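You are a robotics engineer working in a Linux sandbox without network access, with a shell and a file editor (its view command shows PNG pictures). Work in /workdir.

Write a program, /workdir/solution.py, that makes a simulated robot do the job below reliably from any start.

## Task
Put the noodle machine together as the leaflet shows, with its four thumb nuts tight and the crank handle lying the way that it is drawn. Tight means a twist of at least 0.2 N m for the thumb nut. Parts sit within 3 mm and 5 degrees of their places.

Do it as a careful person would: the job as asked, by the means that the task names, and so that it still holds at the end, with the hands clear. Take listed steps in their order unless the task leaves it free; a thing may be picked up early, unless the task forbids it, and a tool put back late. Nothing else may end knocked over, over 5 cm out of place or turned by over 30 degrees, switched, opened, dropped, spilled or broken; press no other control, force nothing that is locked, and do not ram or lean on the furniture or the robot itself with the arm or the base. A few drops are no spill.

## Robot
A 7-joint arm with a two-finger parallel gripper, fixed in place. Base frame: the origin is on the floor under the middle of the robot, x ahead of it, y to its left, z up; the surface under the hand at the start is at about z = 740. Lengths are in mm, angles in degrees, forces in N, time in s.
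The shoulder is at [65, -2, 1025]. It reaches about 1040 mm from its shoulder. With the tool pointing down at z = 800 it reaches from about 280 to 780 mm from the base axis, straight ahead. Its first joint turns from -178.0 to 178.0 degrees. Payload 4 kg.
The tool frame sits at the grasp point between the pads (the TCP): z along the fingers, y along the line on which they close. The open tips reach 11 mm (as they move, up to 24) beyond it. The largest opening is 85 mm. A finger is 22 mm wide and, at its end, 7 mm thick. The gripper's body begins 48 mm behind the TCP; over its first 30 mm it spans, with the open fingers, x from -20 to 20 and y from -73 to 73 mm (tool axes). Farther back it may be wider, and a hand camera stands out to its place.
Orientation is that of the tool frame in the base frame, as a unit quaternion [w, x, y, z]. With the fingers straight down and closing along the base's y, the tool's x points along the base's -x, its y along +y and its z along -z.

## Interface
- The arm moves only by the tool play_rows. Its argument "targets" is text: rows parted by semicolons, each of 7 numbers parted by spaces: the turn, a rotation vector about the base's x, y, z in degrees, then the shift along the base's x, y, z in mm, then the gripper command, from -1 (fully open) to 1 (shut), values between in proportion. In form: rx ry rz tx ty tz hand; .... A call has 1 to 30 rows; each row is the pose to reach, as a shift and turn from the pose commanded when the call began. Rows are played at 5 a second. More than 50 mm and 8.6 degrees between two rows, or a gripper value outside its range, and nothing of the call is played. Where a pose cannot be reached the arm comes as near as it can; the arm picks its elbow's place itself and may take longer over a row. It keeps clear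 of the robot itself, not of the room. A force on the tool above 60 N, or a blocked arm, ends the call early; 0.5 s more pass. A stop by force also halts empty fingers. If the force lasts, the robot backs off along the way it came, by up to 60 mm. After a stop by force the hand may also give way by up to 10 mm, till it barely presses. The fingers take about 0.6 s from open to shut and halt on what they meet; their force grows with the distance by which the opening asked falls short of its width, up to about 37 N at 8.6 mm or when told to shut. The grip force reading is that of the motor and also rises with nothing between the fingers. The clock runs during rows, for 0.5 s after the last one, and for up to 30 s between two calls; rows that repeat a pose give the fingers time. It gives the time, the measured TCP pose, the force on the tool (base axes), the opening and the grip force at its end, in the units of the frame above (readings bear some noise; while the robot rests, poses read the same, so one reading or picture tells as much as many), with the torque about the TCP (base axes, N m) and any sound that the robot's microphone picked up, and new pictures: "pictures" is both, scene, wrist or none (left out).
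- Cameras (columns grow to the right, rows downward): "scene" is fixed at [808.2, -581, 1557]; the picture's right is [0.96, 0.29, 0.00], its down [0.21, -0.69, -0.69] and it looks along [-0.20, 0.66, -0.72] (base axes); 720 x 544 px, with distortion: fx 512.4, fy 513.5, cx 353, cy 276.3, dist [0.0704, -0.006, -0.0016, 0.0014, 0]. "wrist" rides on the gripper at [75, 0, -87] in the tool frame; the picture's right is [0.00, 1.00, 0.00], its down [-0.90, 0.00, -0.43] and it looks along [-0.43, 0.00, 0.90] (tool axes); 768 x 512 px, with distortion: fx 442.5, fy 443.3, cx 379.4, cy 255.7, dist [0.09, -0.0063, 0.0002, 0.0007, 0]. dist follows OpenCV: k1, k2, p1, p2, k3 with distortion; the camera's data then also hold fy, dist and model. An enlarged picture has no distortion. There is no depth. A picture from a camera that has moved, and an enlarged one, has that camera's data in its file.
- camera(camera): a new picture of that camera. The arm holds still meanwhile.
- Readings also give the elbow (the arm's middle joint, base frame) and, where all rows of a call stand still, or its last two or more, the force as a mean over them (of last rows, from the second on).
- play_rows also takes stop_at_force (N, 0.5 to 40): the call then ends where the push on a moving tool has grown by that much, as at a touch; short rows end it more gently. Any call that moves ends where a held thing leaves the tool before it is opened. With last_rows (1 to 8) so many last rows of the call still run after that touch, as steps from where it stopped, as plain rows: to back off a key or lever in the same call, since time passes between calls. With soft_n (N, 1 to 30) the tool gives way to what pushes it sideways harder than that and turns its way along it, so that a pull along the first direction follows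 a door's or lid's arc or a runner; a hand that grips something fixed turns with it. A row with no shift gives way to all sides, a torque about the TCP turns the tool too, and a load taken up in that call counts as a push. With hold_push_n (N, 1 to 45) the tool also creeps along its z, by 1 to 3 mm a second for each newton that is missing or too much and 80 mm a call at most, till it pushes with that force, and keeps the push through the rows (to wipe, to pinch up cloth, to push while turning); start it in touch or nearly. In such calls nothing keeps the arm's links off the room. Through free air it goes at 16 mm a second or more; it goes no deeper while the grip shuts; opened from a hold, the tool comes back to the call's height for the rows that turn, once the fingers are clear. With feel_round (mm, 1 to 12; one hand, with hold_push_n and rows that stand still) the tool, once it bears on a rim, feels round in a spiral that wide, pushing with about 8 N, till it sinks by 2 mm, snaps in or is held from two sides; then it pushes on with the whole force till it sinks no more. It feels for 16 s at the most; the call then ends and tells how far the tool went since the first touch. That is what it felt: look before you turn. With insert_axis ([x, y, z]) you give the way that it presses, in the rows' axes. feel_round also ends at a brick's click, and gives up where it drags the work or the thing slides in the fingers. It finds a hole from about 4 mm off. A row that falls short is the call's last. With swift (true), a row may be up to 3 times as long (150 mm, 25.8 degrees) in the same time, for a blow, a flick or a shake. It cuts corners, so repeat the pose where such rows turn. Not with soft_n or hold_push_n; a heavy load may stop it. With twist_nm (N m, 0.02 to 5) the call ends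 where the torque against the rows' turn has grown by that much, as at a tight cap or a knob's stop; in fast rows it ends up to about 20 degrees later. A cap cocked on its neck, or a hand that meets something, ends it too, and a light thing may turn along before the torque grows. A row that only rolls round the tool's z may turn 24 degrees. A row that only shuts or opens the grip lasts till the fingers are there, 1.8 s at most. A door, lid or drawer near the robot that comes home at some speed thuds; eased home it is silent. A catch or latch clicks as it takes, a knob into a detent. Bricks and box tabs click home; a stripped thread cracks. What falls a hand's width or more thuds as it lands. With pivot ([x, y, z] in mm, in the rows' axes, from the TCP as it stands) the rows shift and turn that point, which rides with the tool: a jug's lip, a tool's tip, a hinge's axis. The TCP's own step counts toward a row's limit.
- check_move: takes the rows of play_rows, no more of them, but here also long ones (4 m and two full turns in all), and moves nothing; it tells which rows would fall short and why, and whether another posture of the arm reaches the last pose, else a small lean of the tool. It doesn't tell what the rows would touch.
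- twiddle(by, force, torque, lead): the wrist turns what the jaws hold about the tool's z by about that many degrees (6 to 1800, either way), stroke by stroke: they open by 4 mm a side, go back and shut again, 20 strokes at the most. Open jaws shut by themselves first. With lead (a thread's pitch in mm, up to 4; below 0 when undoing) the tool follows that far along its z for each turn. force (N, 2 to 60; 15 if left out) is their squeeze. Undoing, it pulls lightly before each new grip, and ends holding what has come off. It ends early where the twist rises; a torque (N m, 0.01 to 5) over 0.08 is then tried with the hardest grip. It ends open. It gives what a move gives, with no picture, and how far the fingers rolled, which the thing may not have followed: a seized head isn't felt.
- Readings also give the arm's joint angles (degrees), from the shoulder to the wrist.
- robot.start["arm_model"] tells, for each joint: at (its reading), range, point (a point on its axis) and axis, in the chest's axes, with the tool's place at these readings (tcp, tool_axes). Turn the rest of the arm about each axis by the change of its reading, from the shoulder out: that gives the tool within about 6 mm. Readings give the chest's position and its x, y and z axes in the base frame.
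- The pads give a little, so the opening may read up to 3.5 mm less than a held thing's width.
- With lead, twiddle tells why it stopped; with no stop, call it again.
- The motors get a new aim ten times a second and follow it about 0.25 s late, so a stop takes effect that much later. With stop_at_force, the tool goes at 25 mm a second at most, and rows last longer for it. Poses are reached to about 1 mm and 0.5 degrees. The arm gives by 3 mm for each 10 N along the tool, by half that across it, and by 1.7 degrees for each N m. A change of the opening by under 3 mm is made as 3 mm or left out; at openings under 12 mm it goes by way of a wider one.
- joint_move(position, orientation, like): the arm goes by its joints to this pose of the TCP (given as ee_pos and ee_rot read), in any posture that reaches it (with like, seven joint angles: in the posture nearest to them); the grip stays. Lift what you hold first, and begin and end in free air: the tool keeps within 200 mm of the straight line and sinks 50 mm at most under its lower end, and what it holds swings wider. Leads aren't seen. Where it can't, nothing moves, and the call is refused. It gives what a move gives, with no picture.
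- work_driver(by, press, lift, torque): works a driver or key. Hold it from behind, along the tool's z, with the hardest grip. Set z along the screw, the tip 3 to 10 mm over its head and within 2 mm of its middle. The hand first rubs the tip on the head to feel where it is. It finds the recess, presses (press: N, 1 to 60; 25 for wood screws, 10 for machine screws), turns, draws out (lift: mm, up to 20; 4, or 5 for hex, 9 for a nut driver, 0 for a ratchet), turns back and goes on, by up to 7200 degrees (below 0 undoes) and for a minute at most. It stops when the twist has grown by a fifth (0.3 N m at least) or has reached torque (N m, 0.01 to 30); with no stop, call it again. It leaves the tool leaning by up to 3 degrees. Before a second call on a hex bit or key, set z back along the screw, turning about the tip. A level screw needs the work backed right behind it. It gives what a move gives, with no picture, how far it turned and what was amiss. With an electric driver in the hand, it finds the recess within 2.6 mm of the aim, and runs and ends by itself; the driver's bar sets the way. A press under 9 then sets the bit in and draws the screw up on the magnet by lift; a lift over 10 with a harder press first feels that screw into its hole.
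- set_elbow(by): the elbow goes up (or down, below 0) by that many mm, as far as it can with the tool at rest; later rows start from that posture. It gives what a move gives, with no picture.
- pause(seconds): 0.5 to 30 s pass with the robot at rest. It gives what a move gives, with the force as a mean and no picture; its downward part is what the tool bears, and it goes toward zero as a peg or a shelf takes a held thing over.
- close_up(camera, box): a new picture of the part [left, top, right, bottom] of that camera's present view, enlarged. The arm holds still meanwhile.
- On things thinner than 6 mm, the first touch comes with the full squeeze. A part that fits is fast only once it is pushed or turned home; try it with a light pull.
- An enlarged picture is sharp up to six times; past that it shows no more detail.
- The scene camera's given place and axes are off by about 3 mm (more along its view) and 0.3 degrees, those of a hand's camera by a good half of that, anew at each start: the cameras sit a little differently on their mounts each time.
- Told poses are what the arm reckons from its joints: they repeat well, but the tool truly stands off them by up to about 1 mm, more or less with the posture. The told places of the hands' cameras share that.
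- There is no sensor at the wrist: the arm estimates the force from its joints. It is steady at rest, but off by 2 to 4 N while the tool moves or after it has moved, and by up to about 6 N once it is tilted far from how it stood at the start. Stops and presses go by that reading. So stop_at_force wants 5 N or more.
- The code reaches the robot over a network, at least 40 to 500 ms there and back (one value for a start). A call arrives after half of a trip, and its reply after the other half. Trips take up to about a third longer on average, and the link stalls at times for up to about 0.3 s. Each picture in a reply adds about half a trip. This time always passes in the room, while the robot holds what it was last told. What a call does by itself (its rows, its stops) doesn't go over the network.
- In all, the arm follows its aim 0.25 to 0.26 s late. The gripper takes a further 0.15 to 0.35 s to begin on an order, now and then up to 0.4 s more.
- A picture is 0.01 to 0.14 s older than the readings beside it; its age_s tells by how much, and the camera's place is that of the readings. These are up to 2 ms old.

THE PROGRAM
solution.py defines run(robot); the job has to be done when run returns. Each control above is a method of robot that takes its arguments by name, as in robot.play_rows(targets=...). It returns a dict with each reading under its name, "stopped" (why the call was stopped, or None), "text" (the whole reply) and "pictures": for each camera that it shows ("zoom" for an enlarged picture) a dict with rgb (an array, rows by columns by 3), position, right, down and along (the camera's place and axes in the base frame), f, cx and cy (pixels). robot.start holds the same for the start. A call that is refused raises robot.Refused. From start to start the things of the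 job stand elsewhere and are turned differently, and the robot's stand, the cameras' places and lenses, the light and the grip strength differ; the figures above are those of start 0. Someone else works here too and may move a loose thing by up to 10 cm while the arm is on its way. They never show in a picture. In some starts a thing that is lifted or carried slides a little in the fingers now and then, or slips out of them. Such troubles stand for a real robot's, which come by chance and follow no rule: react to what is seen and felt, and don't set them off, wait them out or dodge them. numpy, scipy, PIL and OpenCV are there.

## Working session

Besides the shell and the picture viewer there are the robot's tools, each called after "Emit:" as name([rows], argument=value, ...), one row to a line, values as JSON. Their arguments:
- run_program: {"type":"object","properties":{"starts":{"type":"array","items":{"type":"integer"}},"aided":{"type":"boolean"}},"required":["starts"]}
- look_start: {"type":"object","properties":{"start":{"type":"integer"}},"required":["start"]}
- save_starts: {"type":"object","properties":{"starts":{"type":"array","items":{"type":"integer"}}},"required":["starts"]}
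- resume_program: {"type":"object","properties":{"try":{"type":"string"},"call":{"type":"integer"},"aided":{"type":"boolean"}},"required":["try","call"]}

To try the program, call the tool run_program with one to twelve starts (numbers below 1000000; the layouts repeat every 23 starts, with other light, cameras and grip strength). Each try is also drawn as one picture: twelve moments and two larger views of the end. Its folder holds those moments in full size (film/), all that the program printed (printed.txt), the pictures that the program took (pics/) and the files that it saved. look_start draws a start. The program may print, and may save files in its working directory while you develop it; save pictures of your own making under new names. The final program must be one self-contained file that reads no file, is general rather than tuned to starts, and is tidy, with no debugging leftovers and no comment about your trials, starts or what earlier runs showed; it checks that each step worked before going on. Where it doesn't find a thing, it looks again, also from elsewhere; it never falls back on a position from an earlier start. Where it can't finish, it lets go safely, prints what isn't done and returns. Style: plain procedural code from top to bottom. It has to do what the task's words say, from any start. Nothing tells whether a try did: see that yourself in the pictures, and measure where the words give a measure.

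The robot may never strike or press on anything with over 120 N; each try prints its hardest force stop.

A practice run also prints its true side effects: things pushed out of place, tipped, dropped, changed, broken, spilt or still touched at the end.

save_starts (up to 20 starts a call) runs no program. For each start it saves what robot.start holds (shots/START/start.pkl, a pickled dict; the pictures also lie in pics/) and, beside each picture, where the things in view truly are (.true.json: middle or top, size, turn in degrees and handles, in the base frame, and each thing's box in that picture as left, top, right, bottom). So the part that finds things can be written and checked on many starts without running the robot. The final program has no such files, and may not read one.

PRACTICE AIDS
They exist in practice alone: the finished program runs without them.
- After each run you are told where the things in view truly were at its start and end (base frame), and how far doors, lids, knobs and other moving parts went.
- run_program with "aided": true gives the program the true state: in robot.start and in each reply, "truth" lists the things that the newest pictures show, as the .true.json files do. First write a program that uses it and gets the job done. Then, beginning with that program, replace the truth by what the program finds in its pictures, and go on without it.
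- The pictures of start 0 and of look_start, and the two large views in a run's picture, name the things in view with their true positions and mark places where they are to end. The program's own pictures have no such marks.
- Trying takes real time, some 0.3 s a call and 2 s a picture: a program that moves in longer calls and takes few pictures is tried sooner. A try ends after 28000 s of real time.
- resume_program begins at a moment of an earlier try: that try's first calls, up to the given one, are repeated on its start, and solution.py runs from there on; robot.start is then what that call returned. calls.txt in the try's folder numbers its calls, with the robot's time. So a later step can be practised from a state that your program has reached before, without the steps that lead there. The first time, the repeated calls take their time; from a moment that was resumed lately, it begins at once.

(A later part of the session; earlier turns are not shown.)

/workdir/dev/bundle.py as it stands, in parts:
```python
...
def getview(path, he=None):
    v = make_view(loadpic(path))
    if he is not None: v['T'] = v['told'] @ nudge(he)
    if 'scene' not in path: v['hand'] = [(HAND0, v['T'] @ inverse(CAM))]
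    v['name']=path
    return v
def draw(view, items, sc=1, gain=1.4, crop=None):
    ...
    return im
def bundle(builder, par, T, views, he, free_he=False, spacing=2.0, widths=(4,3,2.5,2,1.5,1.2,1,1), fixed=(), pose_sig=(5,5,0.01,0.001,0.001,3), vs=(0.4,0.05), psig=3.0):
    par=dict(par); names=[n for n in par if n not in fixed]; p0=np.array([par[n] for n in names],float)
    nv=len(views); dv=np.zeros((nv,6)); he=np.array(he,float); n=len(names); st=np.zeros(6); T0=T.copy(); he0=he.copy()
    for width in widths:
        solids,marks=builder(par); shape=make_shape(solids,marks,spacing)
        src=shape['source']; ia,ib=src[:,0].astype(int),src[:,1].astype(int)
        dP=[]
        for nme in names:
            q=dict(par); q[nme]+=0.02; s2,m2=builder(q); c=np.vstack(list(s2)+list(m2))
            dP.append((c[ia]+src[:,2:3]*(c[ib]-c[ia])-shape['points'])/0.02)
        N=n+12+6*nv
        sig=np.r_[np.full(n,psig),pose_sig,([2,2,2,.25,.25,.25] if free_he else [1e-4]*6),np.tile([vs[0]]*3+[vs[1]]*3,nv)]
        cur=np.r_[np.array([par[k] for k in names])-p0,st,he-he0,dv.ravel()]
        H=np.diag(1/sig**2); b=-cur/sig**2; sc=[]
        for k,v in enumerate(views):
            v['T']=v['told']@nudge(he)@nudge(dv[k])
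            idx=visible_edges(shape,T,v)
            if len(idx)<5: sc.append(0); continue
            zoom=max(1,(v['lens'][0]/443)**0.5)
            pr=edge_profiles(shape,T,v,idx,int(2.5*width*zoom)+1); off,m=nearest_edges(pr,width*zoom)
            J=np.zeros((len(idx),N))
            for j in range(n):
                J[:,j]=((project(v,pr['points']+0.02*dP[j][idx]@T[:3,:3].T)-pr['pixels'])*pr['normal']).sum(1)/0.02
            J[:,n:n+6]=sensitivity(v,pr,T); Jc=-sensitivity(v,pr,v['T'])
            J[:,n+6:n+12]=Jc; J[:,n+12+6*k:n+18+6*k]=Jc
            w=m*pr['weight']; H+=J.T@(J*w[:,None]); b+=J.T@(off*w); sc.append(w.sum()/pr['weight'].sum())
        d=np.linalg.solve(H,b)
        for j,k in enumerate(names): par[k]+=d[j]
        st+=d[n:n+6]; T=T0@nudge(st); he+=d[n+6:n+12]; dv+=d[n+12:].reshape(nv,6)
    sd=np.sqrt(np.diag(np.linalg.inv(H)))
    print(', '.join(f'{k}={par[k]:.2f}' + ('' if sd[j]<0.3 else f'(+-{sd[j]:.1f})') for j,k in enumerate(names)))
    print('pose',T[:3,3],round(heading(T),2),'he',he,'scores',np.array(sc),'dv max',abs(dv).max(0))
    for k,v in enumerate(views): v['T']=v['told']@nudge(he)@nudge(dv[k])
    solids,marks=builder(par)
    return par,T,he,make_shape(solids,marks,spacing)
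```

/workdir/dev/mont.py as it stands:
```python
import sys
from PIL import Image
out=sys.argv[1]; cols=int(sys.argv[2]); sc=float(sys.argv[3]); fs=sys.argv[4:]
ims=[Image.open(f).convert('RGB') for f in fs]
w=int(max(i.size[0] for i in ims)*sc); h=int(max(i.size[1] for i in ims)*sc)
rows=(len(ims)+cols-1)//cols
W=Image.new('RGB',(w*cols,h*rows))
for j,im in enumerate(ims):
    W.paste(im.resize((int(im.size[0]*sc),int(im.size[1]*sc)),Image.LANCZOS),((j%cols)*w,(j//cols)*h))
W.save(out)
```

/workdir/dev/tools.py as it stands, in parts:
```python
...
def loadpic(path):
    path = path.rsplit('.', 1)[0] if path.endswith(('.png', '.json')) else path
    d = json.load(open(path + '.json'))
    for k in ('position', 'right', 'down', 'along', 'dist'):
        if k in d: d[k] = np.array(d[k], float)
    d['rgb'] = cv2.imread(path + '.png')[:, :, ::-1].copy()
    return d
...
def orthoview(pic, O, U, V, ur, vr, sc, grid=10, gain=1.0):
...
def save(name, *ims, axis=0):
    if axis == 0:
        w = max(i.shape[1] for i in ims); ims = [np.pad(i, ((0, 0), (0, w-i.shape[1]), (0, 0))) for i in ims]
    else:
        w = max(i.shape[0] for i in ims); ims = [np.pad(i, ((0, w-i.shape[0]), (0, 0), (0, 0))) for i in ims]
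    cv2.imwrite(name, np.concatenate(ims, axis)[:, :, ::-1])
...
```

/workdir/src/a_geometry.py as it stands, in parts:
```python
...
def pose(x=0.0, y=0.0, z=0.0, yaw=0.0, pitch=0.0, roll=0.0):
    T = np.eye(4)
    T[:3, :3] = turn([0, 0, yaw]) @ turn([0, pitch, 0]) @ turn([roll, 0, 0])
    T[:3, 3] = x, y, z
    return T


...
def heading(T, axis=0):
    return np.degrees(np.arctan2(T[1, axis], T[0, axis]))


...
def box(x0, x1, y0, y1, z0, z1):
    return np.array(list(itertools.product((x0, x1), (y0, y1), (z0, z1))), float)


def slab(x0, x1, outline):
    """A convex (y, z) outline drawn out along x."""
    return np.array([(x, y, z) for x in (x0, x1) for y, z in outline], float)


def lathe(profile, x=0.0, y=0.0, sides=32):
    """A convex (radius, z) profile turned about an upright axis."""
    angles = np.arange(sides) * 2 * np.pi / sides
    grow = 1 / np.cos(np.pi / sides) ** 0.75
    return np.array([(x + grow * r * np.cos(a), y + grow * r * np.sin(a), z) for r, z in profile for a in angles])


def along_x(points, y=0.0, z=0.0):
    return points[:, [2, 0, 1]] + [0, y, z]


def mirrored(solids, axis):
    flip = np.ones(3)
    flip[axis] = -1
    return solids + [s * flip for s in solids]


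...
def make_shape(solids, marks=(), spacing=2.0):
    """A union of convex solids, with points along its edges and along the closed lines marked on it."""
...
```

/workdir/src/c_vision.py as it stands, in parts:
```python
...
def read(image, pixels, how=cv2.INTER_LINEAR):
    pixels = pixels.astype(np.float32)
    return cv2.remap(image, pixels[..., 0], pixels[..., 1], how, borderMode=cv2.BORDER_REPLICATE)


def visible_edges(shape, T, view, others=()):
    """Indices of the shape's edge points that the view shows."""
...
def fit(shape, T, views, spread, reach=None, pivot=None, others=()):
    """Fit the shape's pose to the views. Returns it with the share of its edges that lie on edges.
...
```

View /tmp/a.png

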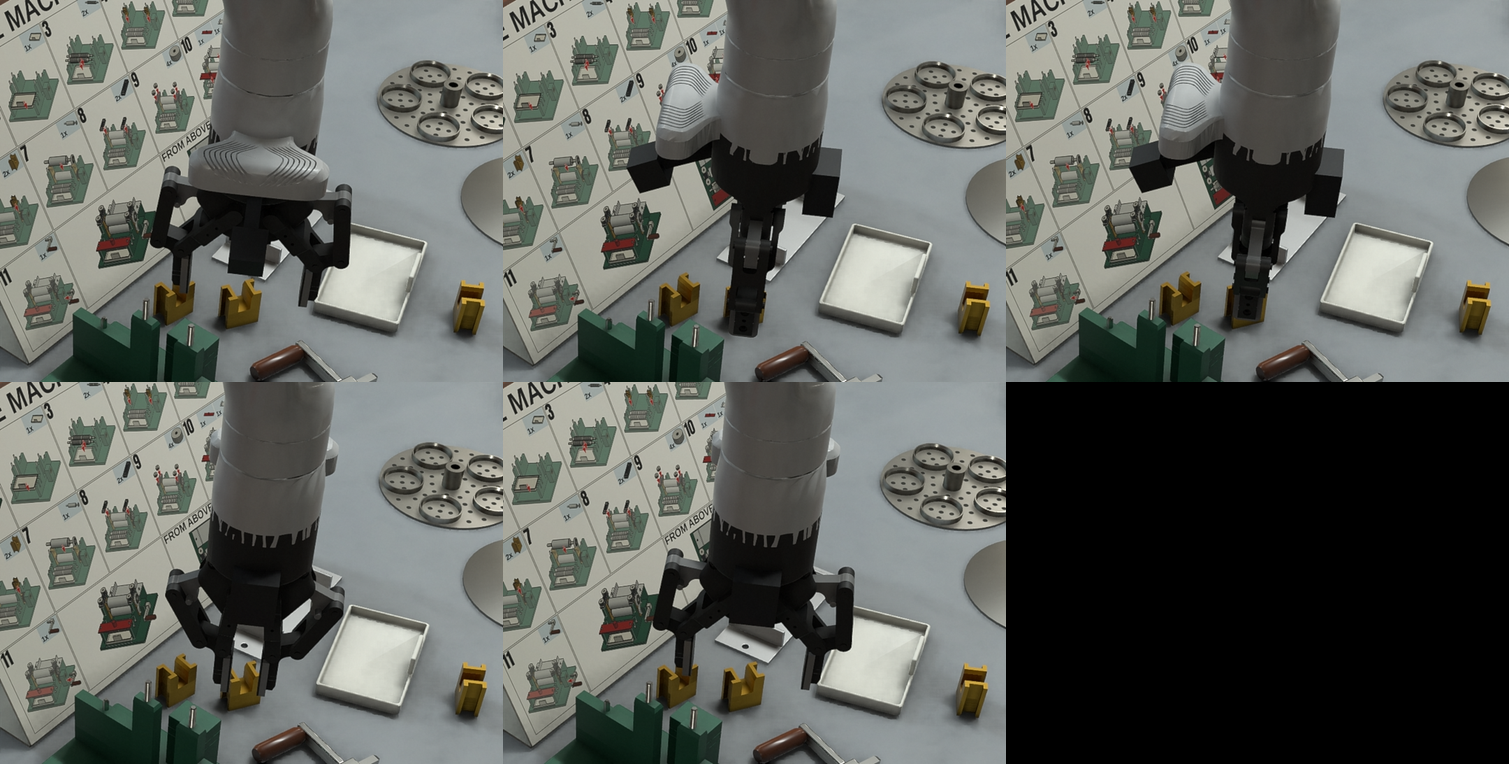

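View /tmp/b.png

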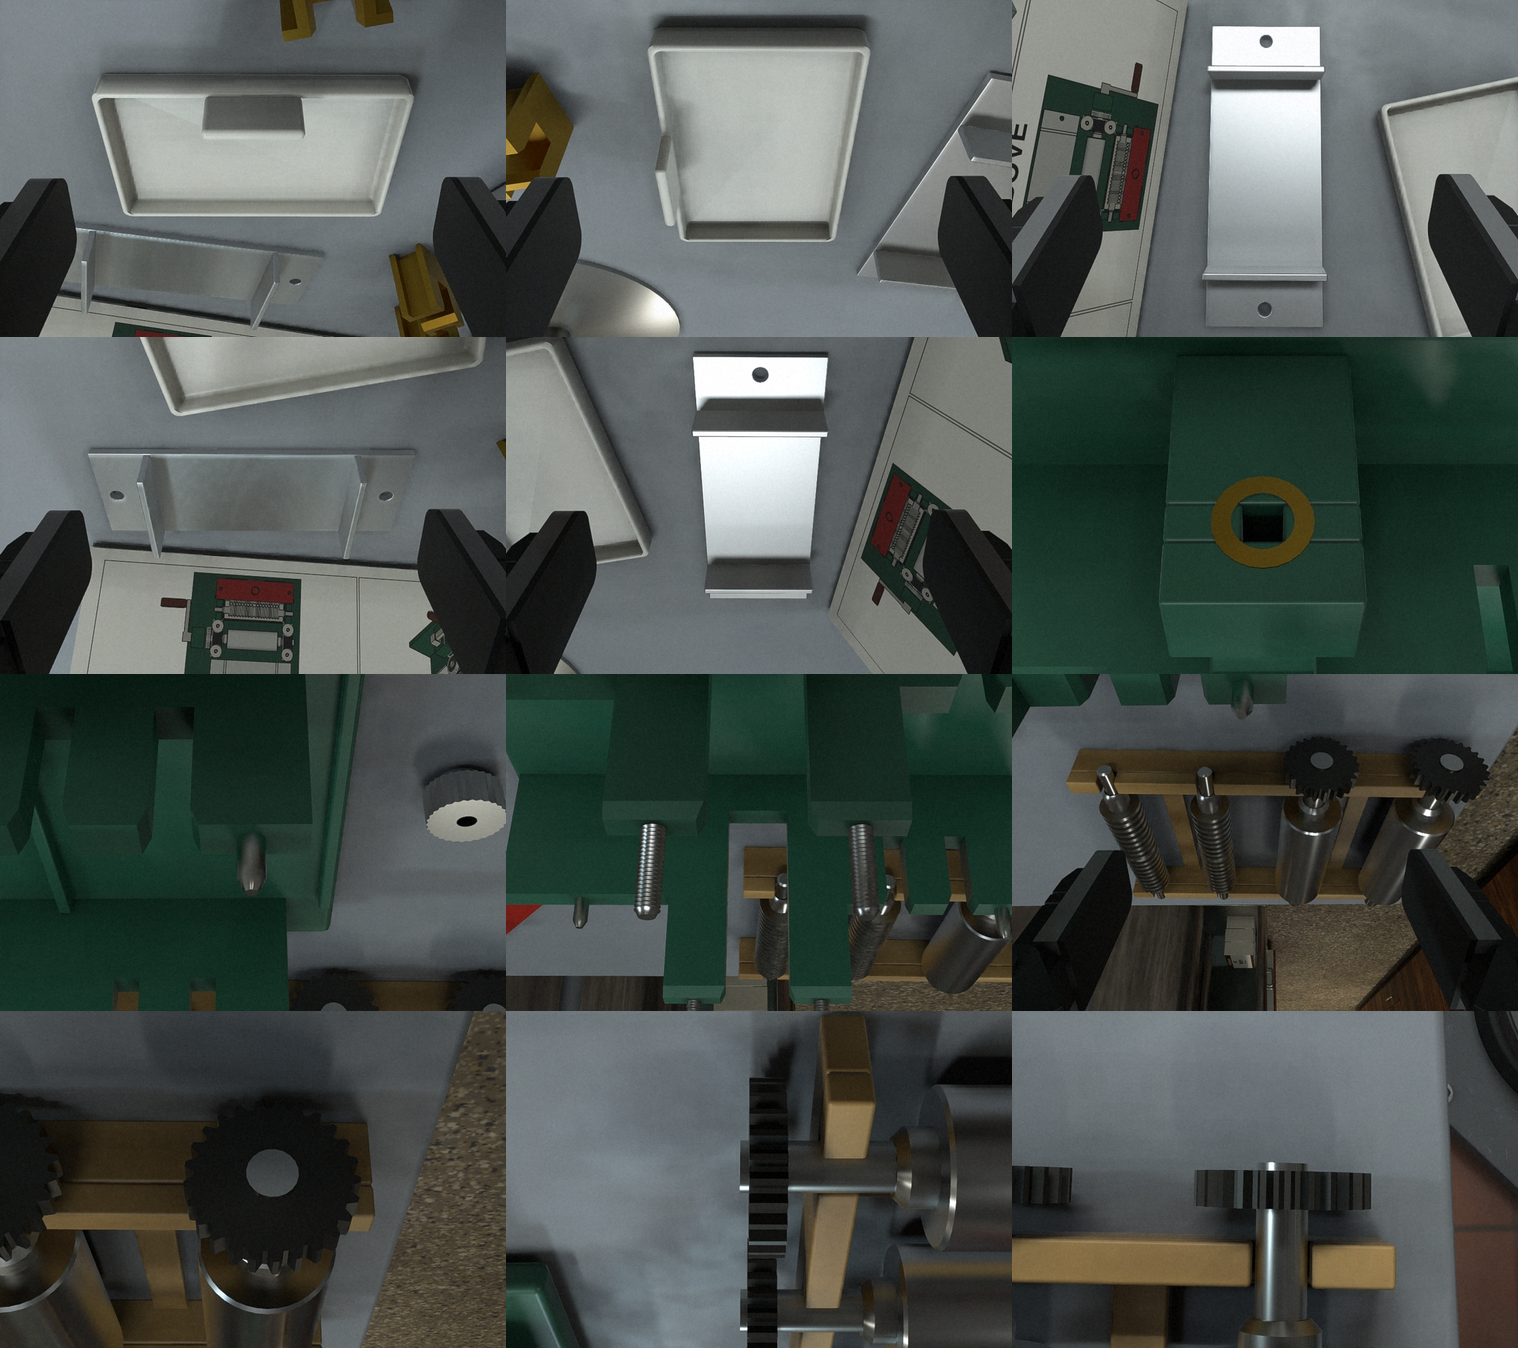

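```bash
cd /workdir; cat > /tmp/t.py <<'EOF'
exec(open('/workdir/dev/bundle.py').read())
P='runs/007_start3/pics/'
O=np.array([380,330,960.])
def H(name,yaw,ax):
    T=pose(*O,yaw,0,180); U=T[:3,ax]
    return orthoview(loadpic(P+name),O,U,[0,0,1],(-115,115),(-40,240),2.8,20,gain=2.2)
save('/tmp/a.png',H('009_zoom',76,0),H('019_zoom',-14,1),H('023_zoom',-14,1),axis=1)
EOF
python3 /tmp/t.py
cat > /tmp/t2.py <<'EOF'
exec(open('/workdir/dev/bundle.py').read())
P='runs/006_start0/pics/'
he=np.array([-0.74,-0.09,-4.45,-0.05,-0.09,-0.09])
def O(name,T,z,ur,vr,sc,g=10):
    v=getview(P+name,he); p=loadpic(v['name']); p['position']=v['T'][:3,3]; p['right'],p['down'],p['along']=v['T'][:3,:3].T
    return orthoview(p,T[:3,3]+[0,0,z+1],T[:3,0],T[:3,1],ur,vr,sc,g,gain=1.5)
a=O('050_zoom',pose(360,376,740,-47.5),23,(-110,110),(-120,120),4.2)
b=O('132_zoom',pose(694,32,740,-50),12,(-55,55),(-50,50),5.5)
save('/tmp/b.png',a,b,axis=1)
EOF
python3 /tmp/t2.py
```

```text
(no output)
```

View /tmp/a.png

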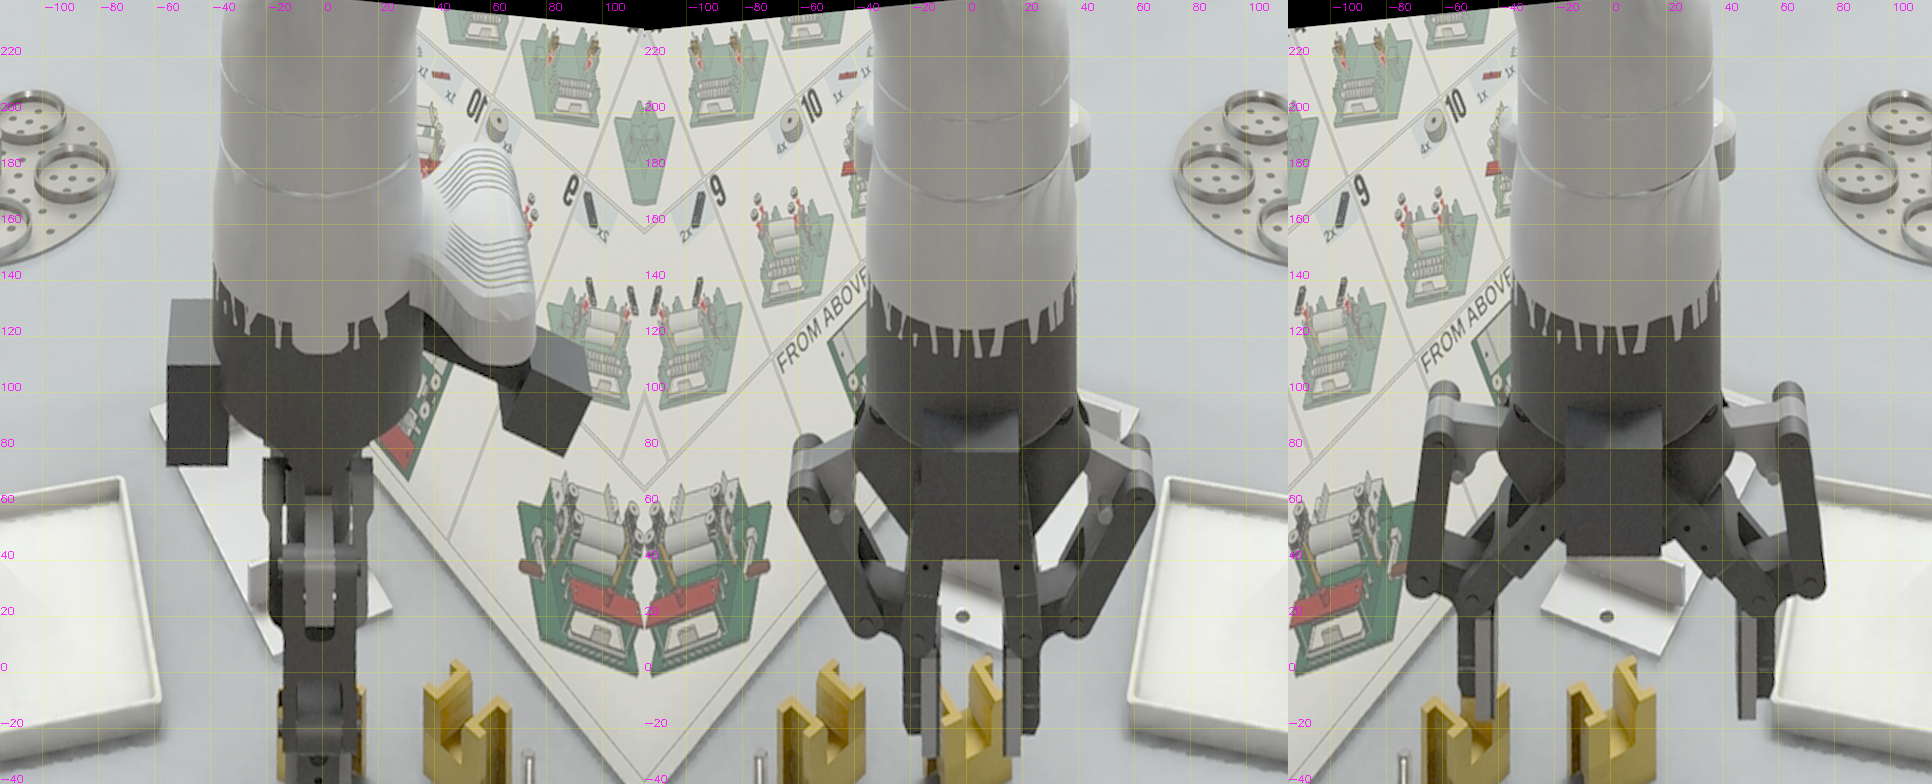

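View /tmp/b.png

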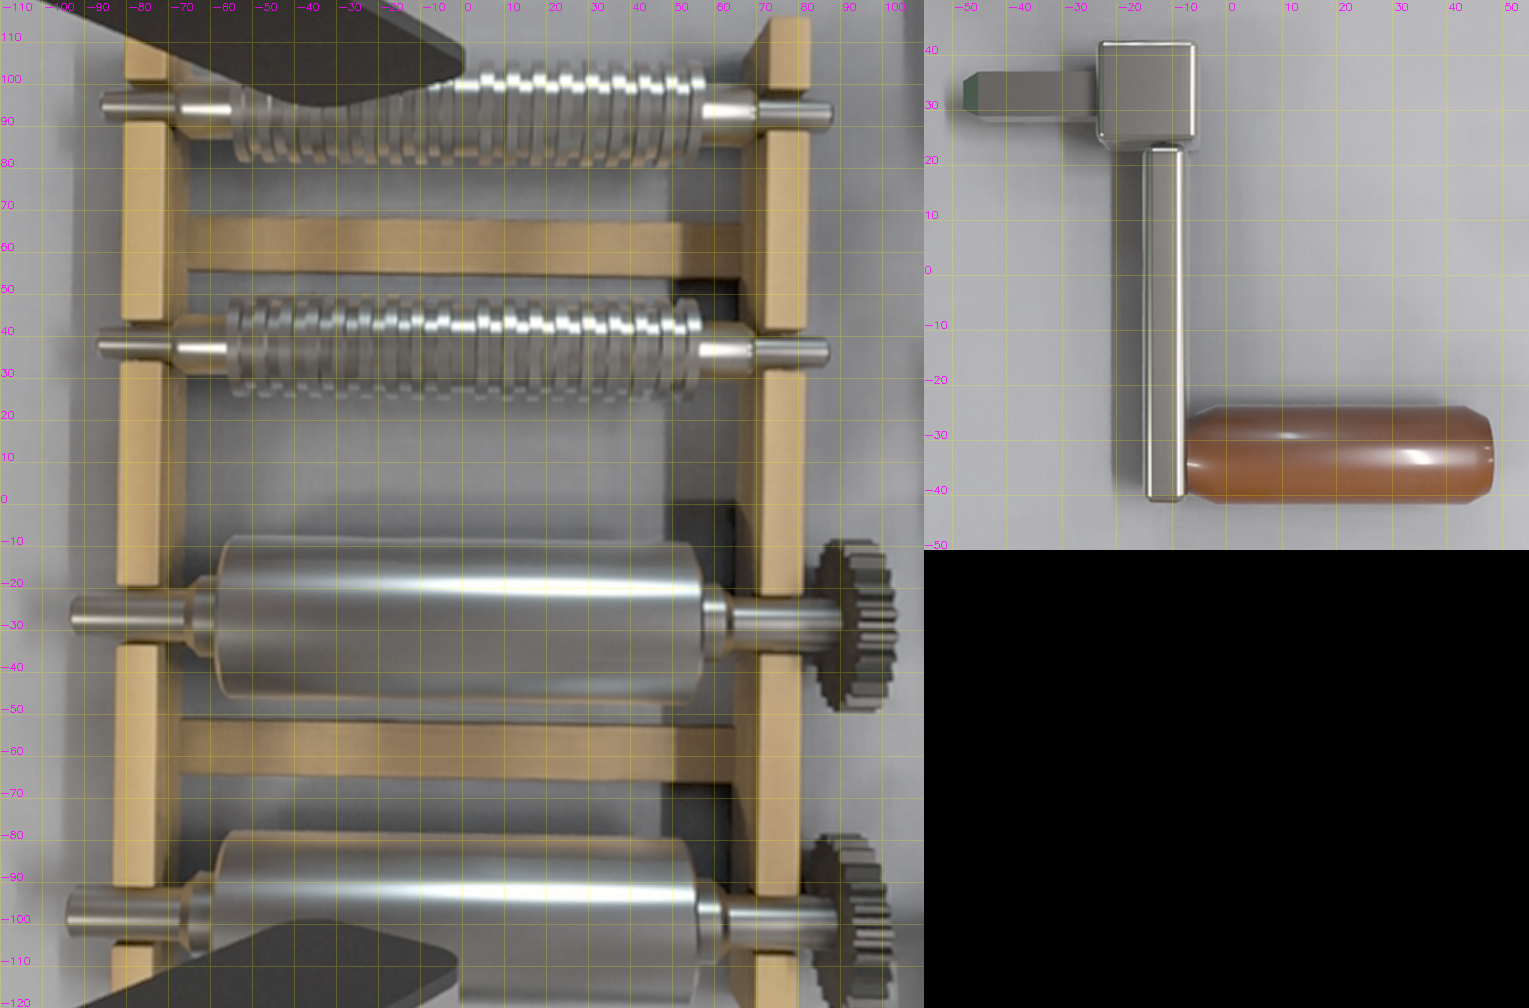

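```bash
cd /workdir; python3 - <<'EOF'
s=open('dev/bundle.py').read()
s=s.replace("N=n+12+6*nv","N=n+12+6*nv+1").replace("np.tile([vs[0]]*3+[vs[1]]*3,nv)]","np.tile([vs[0]]*3+[vs[1]]*3,nv),fsig]").replace("dv.ravel()]","dv.ravel(),fs]")
s=s.replace("psig=3.0):","psig=3.0, fsig=1e-6):").replace("he0=he.copy()","he0=he.copy(); fs=0.0\n    for v in views: v.setdefault('lens0',v['lens'])")
s=s.replace("            idx=visible_edges(shape,T,v)\n            if len(idx)<5","            L=v['lens0']; v['lens']=(L[0]*(1+fs),L[1]*(1+fs),L[2],L[3])\n            idx=visible_edges(shape,T,v)\n            if len(idx)<5")
s=s.replace("            w=m*pr","            J[:,-1]=((pr['pixels']-L[2:])*pr['normal']).sum(1)\n            w=m*pr").replace("dv+=d[n+12:].reshape(nv,6)","dv+=d[n+12:-1].reshape(nv,6); fs+=d[-1]").replace("'he',he,","'he',he,'focal %',round(100*fs,2),")
open('dev/bundle.py','w').write(s)
EOF
cat > /tmp/t.py <<'EOF'
__name__='x'
exec(open('/workdir/dev/fit_frame.py').read())
P='runs/006_start0/pics/'
par,T,he=pickle.load(open('/tmp/frame2.pkl','rb'))
views=[getview(P+f'{i:03d}_zoom') for i in (6,12,20,26,32,38,44)]+[getview(P+f'{i:03d}_wrist') for i in (49,55,61,67,73,85,109,114,120,125,131,137,143)]
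par,T,he,shape=bundle(frame,par,T,views,he,True,3.0,widths=(3,2,2,1.5,1.2,1,1),fixed=('sr','pr'),pose_sig=(5,5,1,0.01,0.01,3),fsig=0.01)
pickle.dump((par,T,he),open('/tmp/frame3.pkl','wb'))
P='runs/007_start3/pics/'
views=[getview(f) for f in sorted(glob.glob(P+'*wrist.png'))]
T3=pose(393,411,740,-45)@pose(-17.5,11)
T3,q=fit(shape,T3,views,[5,5,3,.01,.01,3],[5,5,3,0,0,2]); print(T3[:3,3],heading(T3),q)
views=[v for v in views if len(visible_edges(shape,T3,v))>200]; print([v['name'][-13:-10] for v in views])
par,T3,he3,shape=bundle(frame,par,T3,views,np.zeros(6),True,3.0,widths=(5,4,3,2,2,1.5,1.2,1,1),fixed=('sr','pr'),pose_sig=(5,5,1,0.01,0.01,3),fsig=0.01)
pickle.dump((par,T3,he3),open('/tmp/frame4.pkl','wb'))
EOF
python3 /tmp/t.py
```

```text
wi=69.67, wo=81.75, sw=4.46, sc=1.68, sch=4.25, fh=73.77, y0=-113.03, y1=105.87, bz=12.72, mz=31.33, mw=12.63, sz=43.41, s1=-83.75, s2=-57.50, rh=69.70, to=36.23, tc=107.09, th=111.24, cx=1.68, cy=1.67, co=-0.10, st=133.35, sy=24.72, pc=8.50, pt=1.38, ph=12.10, gy=-100.62, hy=72.76, bx0=-100.32, bx1=135.52, by0=-130.37, by1=108.20, gx0=102.26, gx1=129.21, gw=19.73, gh=75.50, rx=69.45, r1=-126.87, r2=-33.49, rw=1.84, rz=17.79
pose [574.12 243.07 740.81] -44.22 he [-0.81  0.43 -3.3  -0.   -0.06 -0.15] focal % -0.3 scores [0.61 0.61 0.6  0.64 0.62 0.59 0.62 0.33 0.12 0.54 0.18 0.39 0.36 0.55 0.32 0.37 0.57 0.   0.32 0.25] dv max [1.53 0.97 1.16 0.12 0.12 0.08]
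[389.43 432.31 739.67] -45.146025999343635 0.30612136337373064
['000', '005', '010', '015', '020', '025', '081', '087', '093', '099', '104', '110', '119', '131', '137']
wi=69.22, wo=81.14, sw=4.42, sc=1.69, sch=4.17, fh=73.32, y0=-112.12, y1=105.05, bz=12.85, mz=31.15, mw=12.51, sz=43.24, s1=-83.11, s2=-57.06, rh=69.34, to=36.04, tc=106.38, th=110.50, cx=1.68, cy=1.74, co=-0.09, st=132.46, sy=24.51, pc=8.83, pt=1.32, ph=12.09, gy=-99.89, hy=72.23, bx0=-100.47, bx1=135.00, by0=-129.12, by1=106.89, gx0=101.59, gx1=128.34, gw=19.90, gh=75.17, rx=68.76(+-0.5), r1=-127.25, r2=-32.97, rw=1.86, rz=13.97
pose [389.14 431.32 740.47] -45.01 he [-0.31  1.13  1.01  0.11  0.2   0.05] focal % -0.13 scores [0.43 0.48 0.53 0.53 0.49 0.5  0.45 0.49 0.47 0.47 0.47 0.52 0.49 0.4  0.39] dv max [0.42 0.43 1.05 0.08 0.18 0.1 ]
```

```bash
cd /workdir; cat > dev/fit_parts.py <<'EOF'
exec(open('/workdir/dev/bundle.py').read())
from types import SimpleNamespace as NS
def ring(r,x,y,z,n=20): return lathe([(r,z)],x,y,n)
def block(par):
    p=NS(**par)
    half=[slab(-p.hx,p.hx,[(p.u,p.uz),(p.w,p.uz),(p.w,p.h),(p.u+p.uc,p.h),(p.u,p.h-p.uh)])]
    fl=np.array([(x,y,z) for y in (p.w,p.hy) for x,z in ((p.hx,0),(p.hx,p.h),(p.g,p.h),(p.g,p.gh),(p.g+p.gc,0))])
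    return mirrored(half+mirrored([fl],0),1)+[box(-p.hx,p.hx,-p.w,p.w,0,p.uz)],[]
def bar(par):
    p=NS(**par); return [box(-p.hx,p.hx,-p.hy,p.hy,0,p.h)],[ring(p.r,0,s*p.y,p.h) for s in (1,-1)]
def guard(par):
    p=NS(**par); return [box(-p.hx,p.hx,-p.hy,p.hy,0,p.h),lathe([(p.kr,p.h),(p.kr,p.kh-2),(p.kt,p.kh)],0,p.ky)],[ring(p.r,s*p.x,p.y,p.h) for s in (1,-1)]
def chute(par):
    p=NS(**par); return [box(-p.hx,p.hx,-p.hy,p.hy,0,p.h)]+mirrored([box(p.f0,p.f1,-p.hy,p.hy,p.h,p.fh)],0),[ring(p.r,s*p.x,p.y,p.h) for s in (1,-1)]
def nut(par):
    p=NS(**par); return [lathe([(p.R,p.b),(p.R,p.h)]),lathe([(p.rb,0),(p.rb,p.b)])],[ring(p.r,0,0,p.h)]
def tray(par):
    p=NS(**par)
    return [box(-p.hx,p.hx,-p.hy,p.hy,0,p.f)]+mirrored([box(p.hx-p.t,p.hx,-p.hy,p.hy,p.f,p.h)],0)+mirrored([box(-p.hx+p.t,p.hx-p.t,p.hy-p.t,p.hy,p.f,p.h)],1)+[box(-p.tx,p.tx,p.t0,p.t1,p.h,p.th)],[]
def crank(par):
    p=NS(**par); z=9
    shaft=np.vstack([box(-p.sl+p.tl,0,-p.s,p.s,z-p.s,z+p.s),box(-p.sl,-p.sl,-p.ts,p.ts,z-p.ts,z+p.ts)[:4]])
    return [shaft,box(0,p.hl,-p.hw,p.hw,z-p.hw,z+p.hw),box(p.a0,p.a1,p.ay,-p.hw,z-p.az,z+p.az),along_x(lathe([(p.r0,p.a1),(p.r,p.a1+p.c),(p.r,p.e-p.c),(p.r0,p.e)]),p.y,z)],[]
def smooth(par):
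    p=NS(**par)
    return [along_x(lathe(q)) for q in ([(p.ra,p.x0),(p.ra,p.x1)],[(p.rt,-p.xc),(p.rc,-p.xc+p.cc),(p.rc,p.xc-p.cc),(p.rt,p.xc)],[(p.R-1,-p.xb),(p.R,1-p.xb),(p.R,p.xb-1),(p.R-1,p.xb)],[(p.rg,p.g0),(p.rg,p.g1)])],[]
def ribbed(par):
    p=NS(**par)
    return [along_x(lathe(q)) for q in ([(p.ra,-p.x1),(p.ra,p.x1)],[(p.rt,-p.xc),(p.rc,-p.xc+p.cc),(p.rc,p.xc-p.cc),(p.rt,p.xc)],[(p.R,-p.xb),(p.R,p.xb)])],[]
def rack(par):
    p=NS(**par); cuts=[(-p.hy,p.n1-p.w1),(p.n1+p.w1,p.n2-p.w1),(p.n2+p.w1,p.n3-p.w2),(p.n3+p.w2,p.n4-p.w2),(p.n4+p.w2,p.hy)]
    return mirrored([box(p.x0,p.x1,-p.hy,p.hy,0,p.nz)]+[box(p.x0,p.x1,a,b,p.nz,p.h) for a,b in cuts],0)+mirrored([box(-p.x0,p.x0,p.c0,p.c1,0,p.ch)],1),[]
he6=pickle.load(open('/tmp/frame3.pkl','rb'))[2]; he7=pickle.load(open('/tmp/frame4.pkl','rb'))[2]
A='runs/006_start0/pics/'; B='runs/007_start3/pics/'
jobs={
'block':(block,dict(hx=11,hy=17,h=39,u=6.5,uz=18,w=12,uc=2,uh=4,g=6.6,gh=4,gc=1.5),pose(614,-15,740,-134),A,(80,86,92,98,104,110),('hy',)),
'bar':(bar,dict(hx=10,hy=36,h=10,r=3.7,y=24.6),pose(731,-183,740,-54),A,(155,160,166),('hy',)),
'guard':(guard,dict(hx=84,hy=21,h=3,kr=8,kh=24,kt=7,ky=0,r=3.7,x=75.5,y=0),pose(607,511,740,87),A,(181,187),('hx',)),
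'nut':(nut,dict(R=12.8,b=3,h=15,rb=9,r=3.3),pose(488,83,740,0),A,(115,121,126),('h',)),
'crank':(crank,dict(sl=24,tl=3,s=4,ts=2.5,hl=16,hw=9,a0=8,a1=15,ay=-74,az=7,r0=6.5,r=9,c=5,e=70,y=-65),pose(694,32,740,-50)@pose(-23,32.5),A,(132,138,144,149),('hw',)),
'chute':(chute,dict(hx=84,hy=32,h=3,f0=55,f1=58,fh=24,r=3.7,x=75.5,y=0),pose(703,226,740,-38),B,(61,67,73),('hx',)),
'tray':(tray,dict(hx=67,hy=43,f=2,t=3,h=14,tx=20,t0=-43,t1=-39,th=36),pose(613,145,740,-26),B,(31,37,43,49,55),('hx',)),
'smooth':(smooth,dict(ra=5.8,x0=-91,x1=97,rt=7,rc=10,xc=63,cc=2,R=18.5,xb=57,rg=18.5,g0=87,g1=95),pose(342,356,764,-47)@pose(-3),A,(50,56,62,68,74),('x0','x1')),
'ribbed':(ribbed,dict(ra=3.8,x1=86,rt=5,rc=7,xc=68,cc=2,R=11.5,xb=56),pose(388,401,762,-48),A,(50,56,62,68,74),('x1',)),
'rack':(rack,dict(hy=116,x0=70.5,x1=80.5,nz=18,h=26,n1=-98,n2=-27,n3=37,n4=94,w1=7,w2=5,c0=53,c1=65,ch=8),pose(359,377,740,-48),A,(50,56,62,68,74),('ch',)),
}
import sys
ims=[]
for name in sys.argv[1:]:
    fn,par,T,P,ids,fixed=jobs[name]; he=he6 if P==A else he7
    views=[getview(P+f'{i:03d}_zoom',he) for i in ids]
    shape=make_shape(*fn(par),1.5)
    T,q=fit(shape,T,views,[3,3,2,.01,.01,2],[2.5,2.5,2,0,0,1.5]); print(name,round(q,2))
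    par,T,_,shape=bundle(fn,par,T,views,he,False,1.2,widths=(5,4,3,3,2,2,1.5,1.2,1,1),fixed=fixed,pose_sig=(3,3,2,0.01,0.01,2),vs=(0.8,0.05),psig=2.0)
    im=draw(views[1],[(shape,T)],1,crop=20); ims.append(im)
save('/tmp/a.png',*ims,axis=1)
EOF
python3 dev/fit_parts.py block bar guard nut crank; cp /tmp/a.png /tmp/b.png; python3 dev/fit_parts.py chute tray smooth ribbed rack; python3 dev/mont.py /tmp/c.png 1 0.75 /tmp/b.png /tmp/a.png
```

```text
block 0.24
hx=10.81, h=38.98, u=6.38, uz=19.97, w=12.06, uc=1.97, uh=4.04, g=6.79, gh=2.23, gc=1.48
pose [614.16 -15.48 742.13] -133.65 he [-0.81  0.43 -3.3  -0.   -0.06 -0.15] focal % 0.0 scores [0.82 0.76 0.87 0.78 0.79 0.72] dv max [0.6  1.61 1.44 0.06 0.04 0.03]
bar 0.45
hx=9.82, h=9.82, r=3.75, y=24.64
pose [ 730.55 -182.69  741.7 ] -54.5 he [-0.81  0.43 -3.3  -0.   -0.06 -0.15] focal % 0.0 scores [0.87 0.86 0.9 ] dv max [0.76 0.8  0.63 0.06 0.01 0.04]
guard 0.47
hy=20.95, h=3.42, kr=7.36, kh=23.81, kt=7.02, ky=0.05, r=3.63, x=75.15, y=-0.11
pose [606.22 511.37 742.35] 86.93 he [-0.81  0.43 -3.3  -0.   -0.06 -0.15] focal % 0.0 scores [0.78 0.74] dv max [1.03 1.01 0.67 0.07 0.01 0.04]
nut 0.24
R=12.80, b=3.95, rb=8.26, r=3.24
pose [488.12  83.03 740.51] 1.74 he [-0.81  0.43 -3.3  -0.   -0.06 -0.15] focal % -0.0 scores [0.37 0.53 0.67] dv max [0.26 0.27 0.61 0.12 0.02 0.01]
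crank 0.35
sl=22.48, tl=3.00(+-2.0), s=4.14, ts=4.12, hl=16.59, a0=8.40, a1=14.65, ay=-74.09, az=6.55, r0=6.98, r=9.03, c=3.66, e=70.68, y=-66.49
pose [705.23  70.85 738.18] -49.83 he [-0.81  0.43 -3.3  -0.   -0.06 -0.15] focal % -0.0 scores [0.66 0.55 0.65 0.7 ] dv max [0.56 1.22 1.46 0.06 0.08 0.11]
chute 0.34
hy=31.72, h=4.99, f0=55.63, f1=55.63, fh=25.27, r=3.77, x=75.10, y=-0.03
pose [703.75 225.62 738.1 ] -38.46 he [-0.31  1.13  1.01  0.11  0.2   0.05] focal % -0.0 scores [0.81 0.54 0.69] dv max [0.27 0.11 0.53 0.09 0.02 0.02]
tray 0.33
hy=42.85, f=0.89, t=2.46, h=12.42, tx=19.63, t0=-42.89, t1=-38.55, th=33.85
pose [613.16 144.72 740.41] -26.21 he [-0.31  1.13  1.01  0.11  0.2   0.05] focal % -0.0 scores [0.65 0.55 0.66 0.56 0.62] dv max [0.19 0.94 0.6  0.15 0.04 0.04]
smooth 0.28
ra=5.89, rt=6.59(+-1.9), rc=9.55, xc=62.15(+-0.5), cc=0.69(+-0.5), R=19.15, xb=54.77, rg=20.28, g0=89.48, g1=96.95
pose [339.48 358.45 762.85] -48.33 he [-0.81  0.43 -3.3  -0.   -0.06 -0.15] focal % -0.0 scores [0.55 0.48 0.48 0.58 0.54] dv max [0.32 0.73 0.58 0.02 0.02 0.05]
ribbed 0.21
ra=2.52, rt=4.60(+-0.3), rc=5.41, xc=68.26, cc=0.25, R=11.48, xb=54.60
pose [387.9  401.53 761.2 ] -48.61 he [-0.81  0.43 -3.3  -0.   -0.06 -0.15] focal % 0.0 scores [0.38 0.32 0.43 0.33 0.24] dv max [0.27 0.68 0.76 0.02 0.02 0.02]
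rack 0.35
hy=116.73, x0=70.57, x1=80.35, nz=16.50, h=25.49, n1=-96.54, n2=-26.06, n3=38.56, n4=94.92, w1=7.13, w2=4.98, c0=53.52, c1=65.87
pose [359.08 375.89 741.73] -48.29 he [-0.81  0.43 -3.3  -0.   -0.06 -0.15] focal % 0.0 scores [0.52 0.49 0.52 0.42 0.42] dv max [0.64 0.55 0.65 0.08 0.04 0.05]
```

View /tmp/c.png

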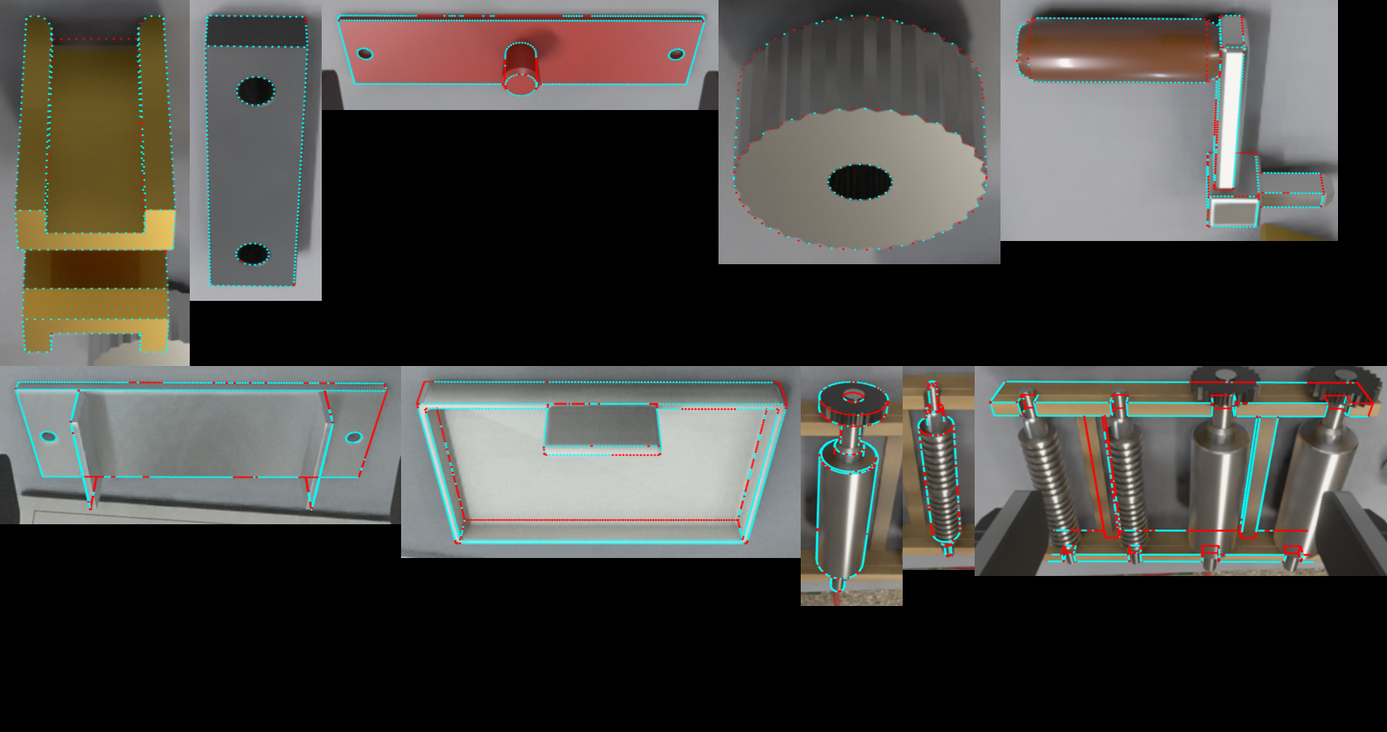

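```bash
cd /workdir; cat > /tmp/t.py <<'EOF'
__name__='x'
exec(open('/workdir/dev/fit_frame.py').read())
base=dict(wi=69,wo=81,sw=4.45,sc=1.7,sch=4.2,fh=72,y0=-112,y1=105,bz=12,mz=30,mw=12.55,sz=42,s1=-83,s2=-57,rh=68,to=36,tc=105,th=109,cx=1.7,cy=1.7,co=0,sr=3,st=132,sy=24.6,pr=3,pc=8,pt=1.3,ph=12,gy=-100,hy=72,bx0=-100,bx1=135,by0=-129.5,by1=108,gx0=101.5,gx1=128,gw=20,gh=74,rx=69,r1=-126,r2=-33,rw=2,rz=17)
P='runs/006_start0/pics/'
par,T,he=pickle.load(open('/tmp/frame3.pkl','rb'))
views=[getview(P+f'{i:03d}_zoom') for i in (6,12,20,26,32,38,44)]
par,T,he,shape=bundle(frame,base,T,views,he*[1,1,0,1,1,1],True,3.0,widths=(4,3,3,2,2),fixed=tuple(k for k in base if k!='pc'),pose_sig=(5,5,1,0.01,0.01,3),fsig=0.001)
par,T,he,shape=bundle(frame,par,T,views,he,True,3.0,widths=(1.5,1.2,1,1),fixed=('sr','pr','wi','wo','fh','gy','hy'),pose_sig=(5,5,1,0.01,0.01,3),fsig=0.001)
pickle.dump((par,T,he),open('/tmp/frame3.pkl','wb'))
P='runs/007_start3/pics/'
par,T3,he=pickle.load(open('/tmp/frame4.pkl','rb'))
views=[getview(P+f'{i:03d}_wrist') for i in (0,5,15,20,81,87,93,99,104,110)]+[getview(P+f'{i:03d}_zoom') for i in (82,88,94,100,105,111)]
par,T3,he3,shape=bundle(frame,base,T3,views,he,True,3.0,widths=(4,3,3,2,2),fixed=tuple(k for k in base if k!='pc'),pose_sig=(5,5,1,0.01,0.01,3),fsig=0.001)
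par,T3,he3,shape=bundle(frame,par,T3,views,he3,True,2.0,widths=(1.5,1.2,1,1),fixed=('wi','wo','fh','gy','hy'),pose_sig=(5,5,1,0.01,0.01,3),fsig=0.001)
pickle.dump((par,T3,he3),open('/tmp/frame4.pkl','wb'))
def pic(v):
    p=loadpic(v['name']); p['position']=v['T'][:3,3]; p['right'],p['down'],p['along']=v['T'][:3,:3].T; return p
ex,ey,ez=T3[:3,:3].T; O=T3[:3,3]
a=orthoview(pic(views[10]),O+par['gx1']*ex,ey,ez,(-15,15),(40,76),16,2,gain=2)
b=orthoview(pic(views[14]),O+75*ex,ey,ez,(-32,-10),(100,136),16,2,gain=2)
v=getview('runs/006_start0/pics/132_zoom',pickle.load(open('/tmp/frame3.pkl','rb'))[2]); Tc=pose(705.2,70.9,740,-49.9)
c=orthoview(pic(v),Tc[:3,3]+[0,0,13],Tc[:3,0],Tc[:3,1],(-28,20),(-16,14),14,2,gain=1.3)
save('/tmp/a.png',a,b,c,axis=1)
EOF
python3 /tmp/t.py; sed -i 's/widths=(5,4,3,3,2,2,1.5,1.2,1,1)/widths=(2,1.5,1.2,1,1,0.8)/; s/f0=55,f1=58/f0=54,f1=57/; s/hx=67,hy=43,f=2,t=3,h=14,tx=20,t0=-43,t1=-39,th=36/hx=67,hy=43,f=2,t=3,h=14,tx=20,t0=-43,t1=-38,th=36/' dev/fit_parts.py; python3 dev/fit_parts.py block bar guard chute tray smooth rack| cut -c1-150 | sed 's/he .*//'; cp /tmp/a.png /tmp/b.png; python3 /tmp/t.py >/dev/null
```

```text
pc=9.79
pose [574.41 243.05 741.26] -44.2 he [-0.96  0.73  2.02 -0.   -0.07 -0.18] focal % -0.93 scores [0.64 0.65 0.65 0.68 0.64 0.64 0.66] dv max [0.33 0.46 0.67 0.09 0.17 0.05]
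sw=4.46, sc=1.62, sch=4.14, y0=-111.96, y1=104.85, bz=11.79, mz=30.07, mw=12.51, sz=42.00, s1=-83.01, s2=-57.01, rh=68.12, to=35.91, tc=105.06, th=109.18, cx=1.69, cy=1.65, co=-0.13, st=132.44, sy=24.57, pc=9.29, pt=1.36, ph=12.02, bx0=-99.84, bx1=134.07, by0=-128.89, by1=107.08, gx0=101.28, gx1=127.88, gw=19.63, gh=73.83, rx=68.82, r1=-125.83, r2=-33.19, rw=1.86, rz=16.96
pose [574.04 243.01 741.65] -44.24 he [-0.72  0.38 -0.05 -0.1  -0.1  -0.13] focal % -0.1 scores [0.6  0.6  0.58 0.63 0.6  0.58 0.62] dv max [0.33 0.45 0.5  0.08 0.06 0.04]
pc=7.66
pose [389.45 431.36 741.38] -45.03 he [-0.46  0.51  0.63  0.07  0.18  0.13] focal % 0.04 scores [0.5  0.55 0.57 0.51 0.48 0.52 0.51 0.52 0.51 0.59 0.55 0.44 0.49 0.5  0.52 0.63] dv max [0.46 0.64 1.08 0.23 0.1  0.09]
sw=4.40, sc=1.75, sch=4.11, y0=-112.14, y1=104.96, bz=11.91, mz=29.97, mw=12.50, sz=42.00, s1=-83.11, s2=-57.08, rh=68.08, to=36.05, tc=105.12, th=109.24, cx=1.75, cy=1.77, co=-0.09, sr=2.85, st=131.10, sy=24.52, pr=2.91, pc=8.19, pt=1.27, ph=12.10, bx0=-97.89, bx1=135.06, by0=-129.43, by1=106.62, gx0=101.33, gx1=128.06, gw=19.88, gh=73.82, rx=69.06, r1=-125.61, r2=-33.19, rw=1.87, rz=17.39
pose [389.22 431.26 741.85] -45.05 he [-0.34  0.73  0.81  0.06  0.2   0.11] focal % 0.07 scores [0.46 0.51 0.51 0.49 0.42 0.48 0.47 0.47 0.47 0.55 0.47 0.4  0.44 0.48 0.53 0.66] dv max [0.36 0.63 0.62 0.09 0.07 0.04]
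block 0.33
hx=10.80, h=38.93, u=6.38, uz=19.95, w=12.06, uc=1.97, uh=4.03, g=6.77, gh=2.92, gc=1.44
pose [614.18 -15.12 739.79] -133.69 
bar 0.41
hx=9.90, h=9.73, r=3.74, y=24.66
pose [ 731.47 -182.97  739.51] -54.45 
guard 0.63
hy=20.95, h=3.29, kr=7.25, kh=23.66, kt=7.02, ky=0.06, r=3.63, x=75.14, y=-0.11
pose [607.22 511.3  739.9 ] 86.91 
chute 0.35
hy=32.15, h=2.17, f0=54.37, f1=57.53, fh=24.63, r=3.59, x=76.11, y=0.04
pose [702.85 226.57 737.46] -38.49 
tray 0.34
hy=42.88, f=2.54, t=2.47, h=14.05, tx=19.64, t0=-42.90, t1=-38.57, th=35.48
pose [613.29 144.76 738.89] -26.27 
smooth 0.28
ra=5.91, rt=6.64(+-0.3), rc=9.40, xc=63.28, cc=1.36, R=18.91, xb=55.75, rg=19.99, g0=86.96, g1=94.35
pose [340.66 357.71 763.24] -48.33 
rack 0.26
hy=115.94, x0=69.89, x1=79.54, nz=17.28, h=25.53, n1=-98.30, n2=-26.20, n3=37.45, n4=94.37, w1=6.43, w2=4.55, c0=52.71, c1=64.85
pose [358.84 375.62 741.35] -48.32 
```

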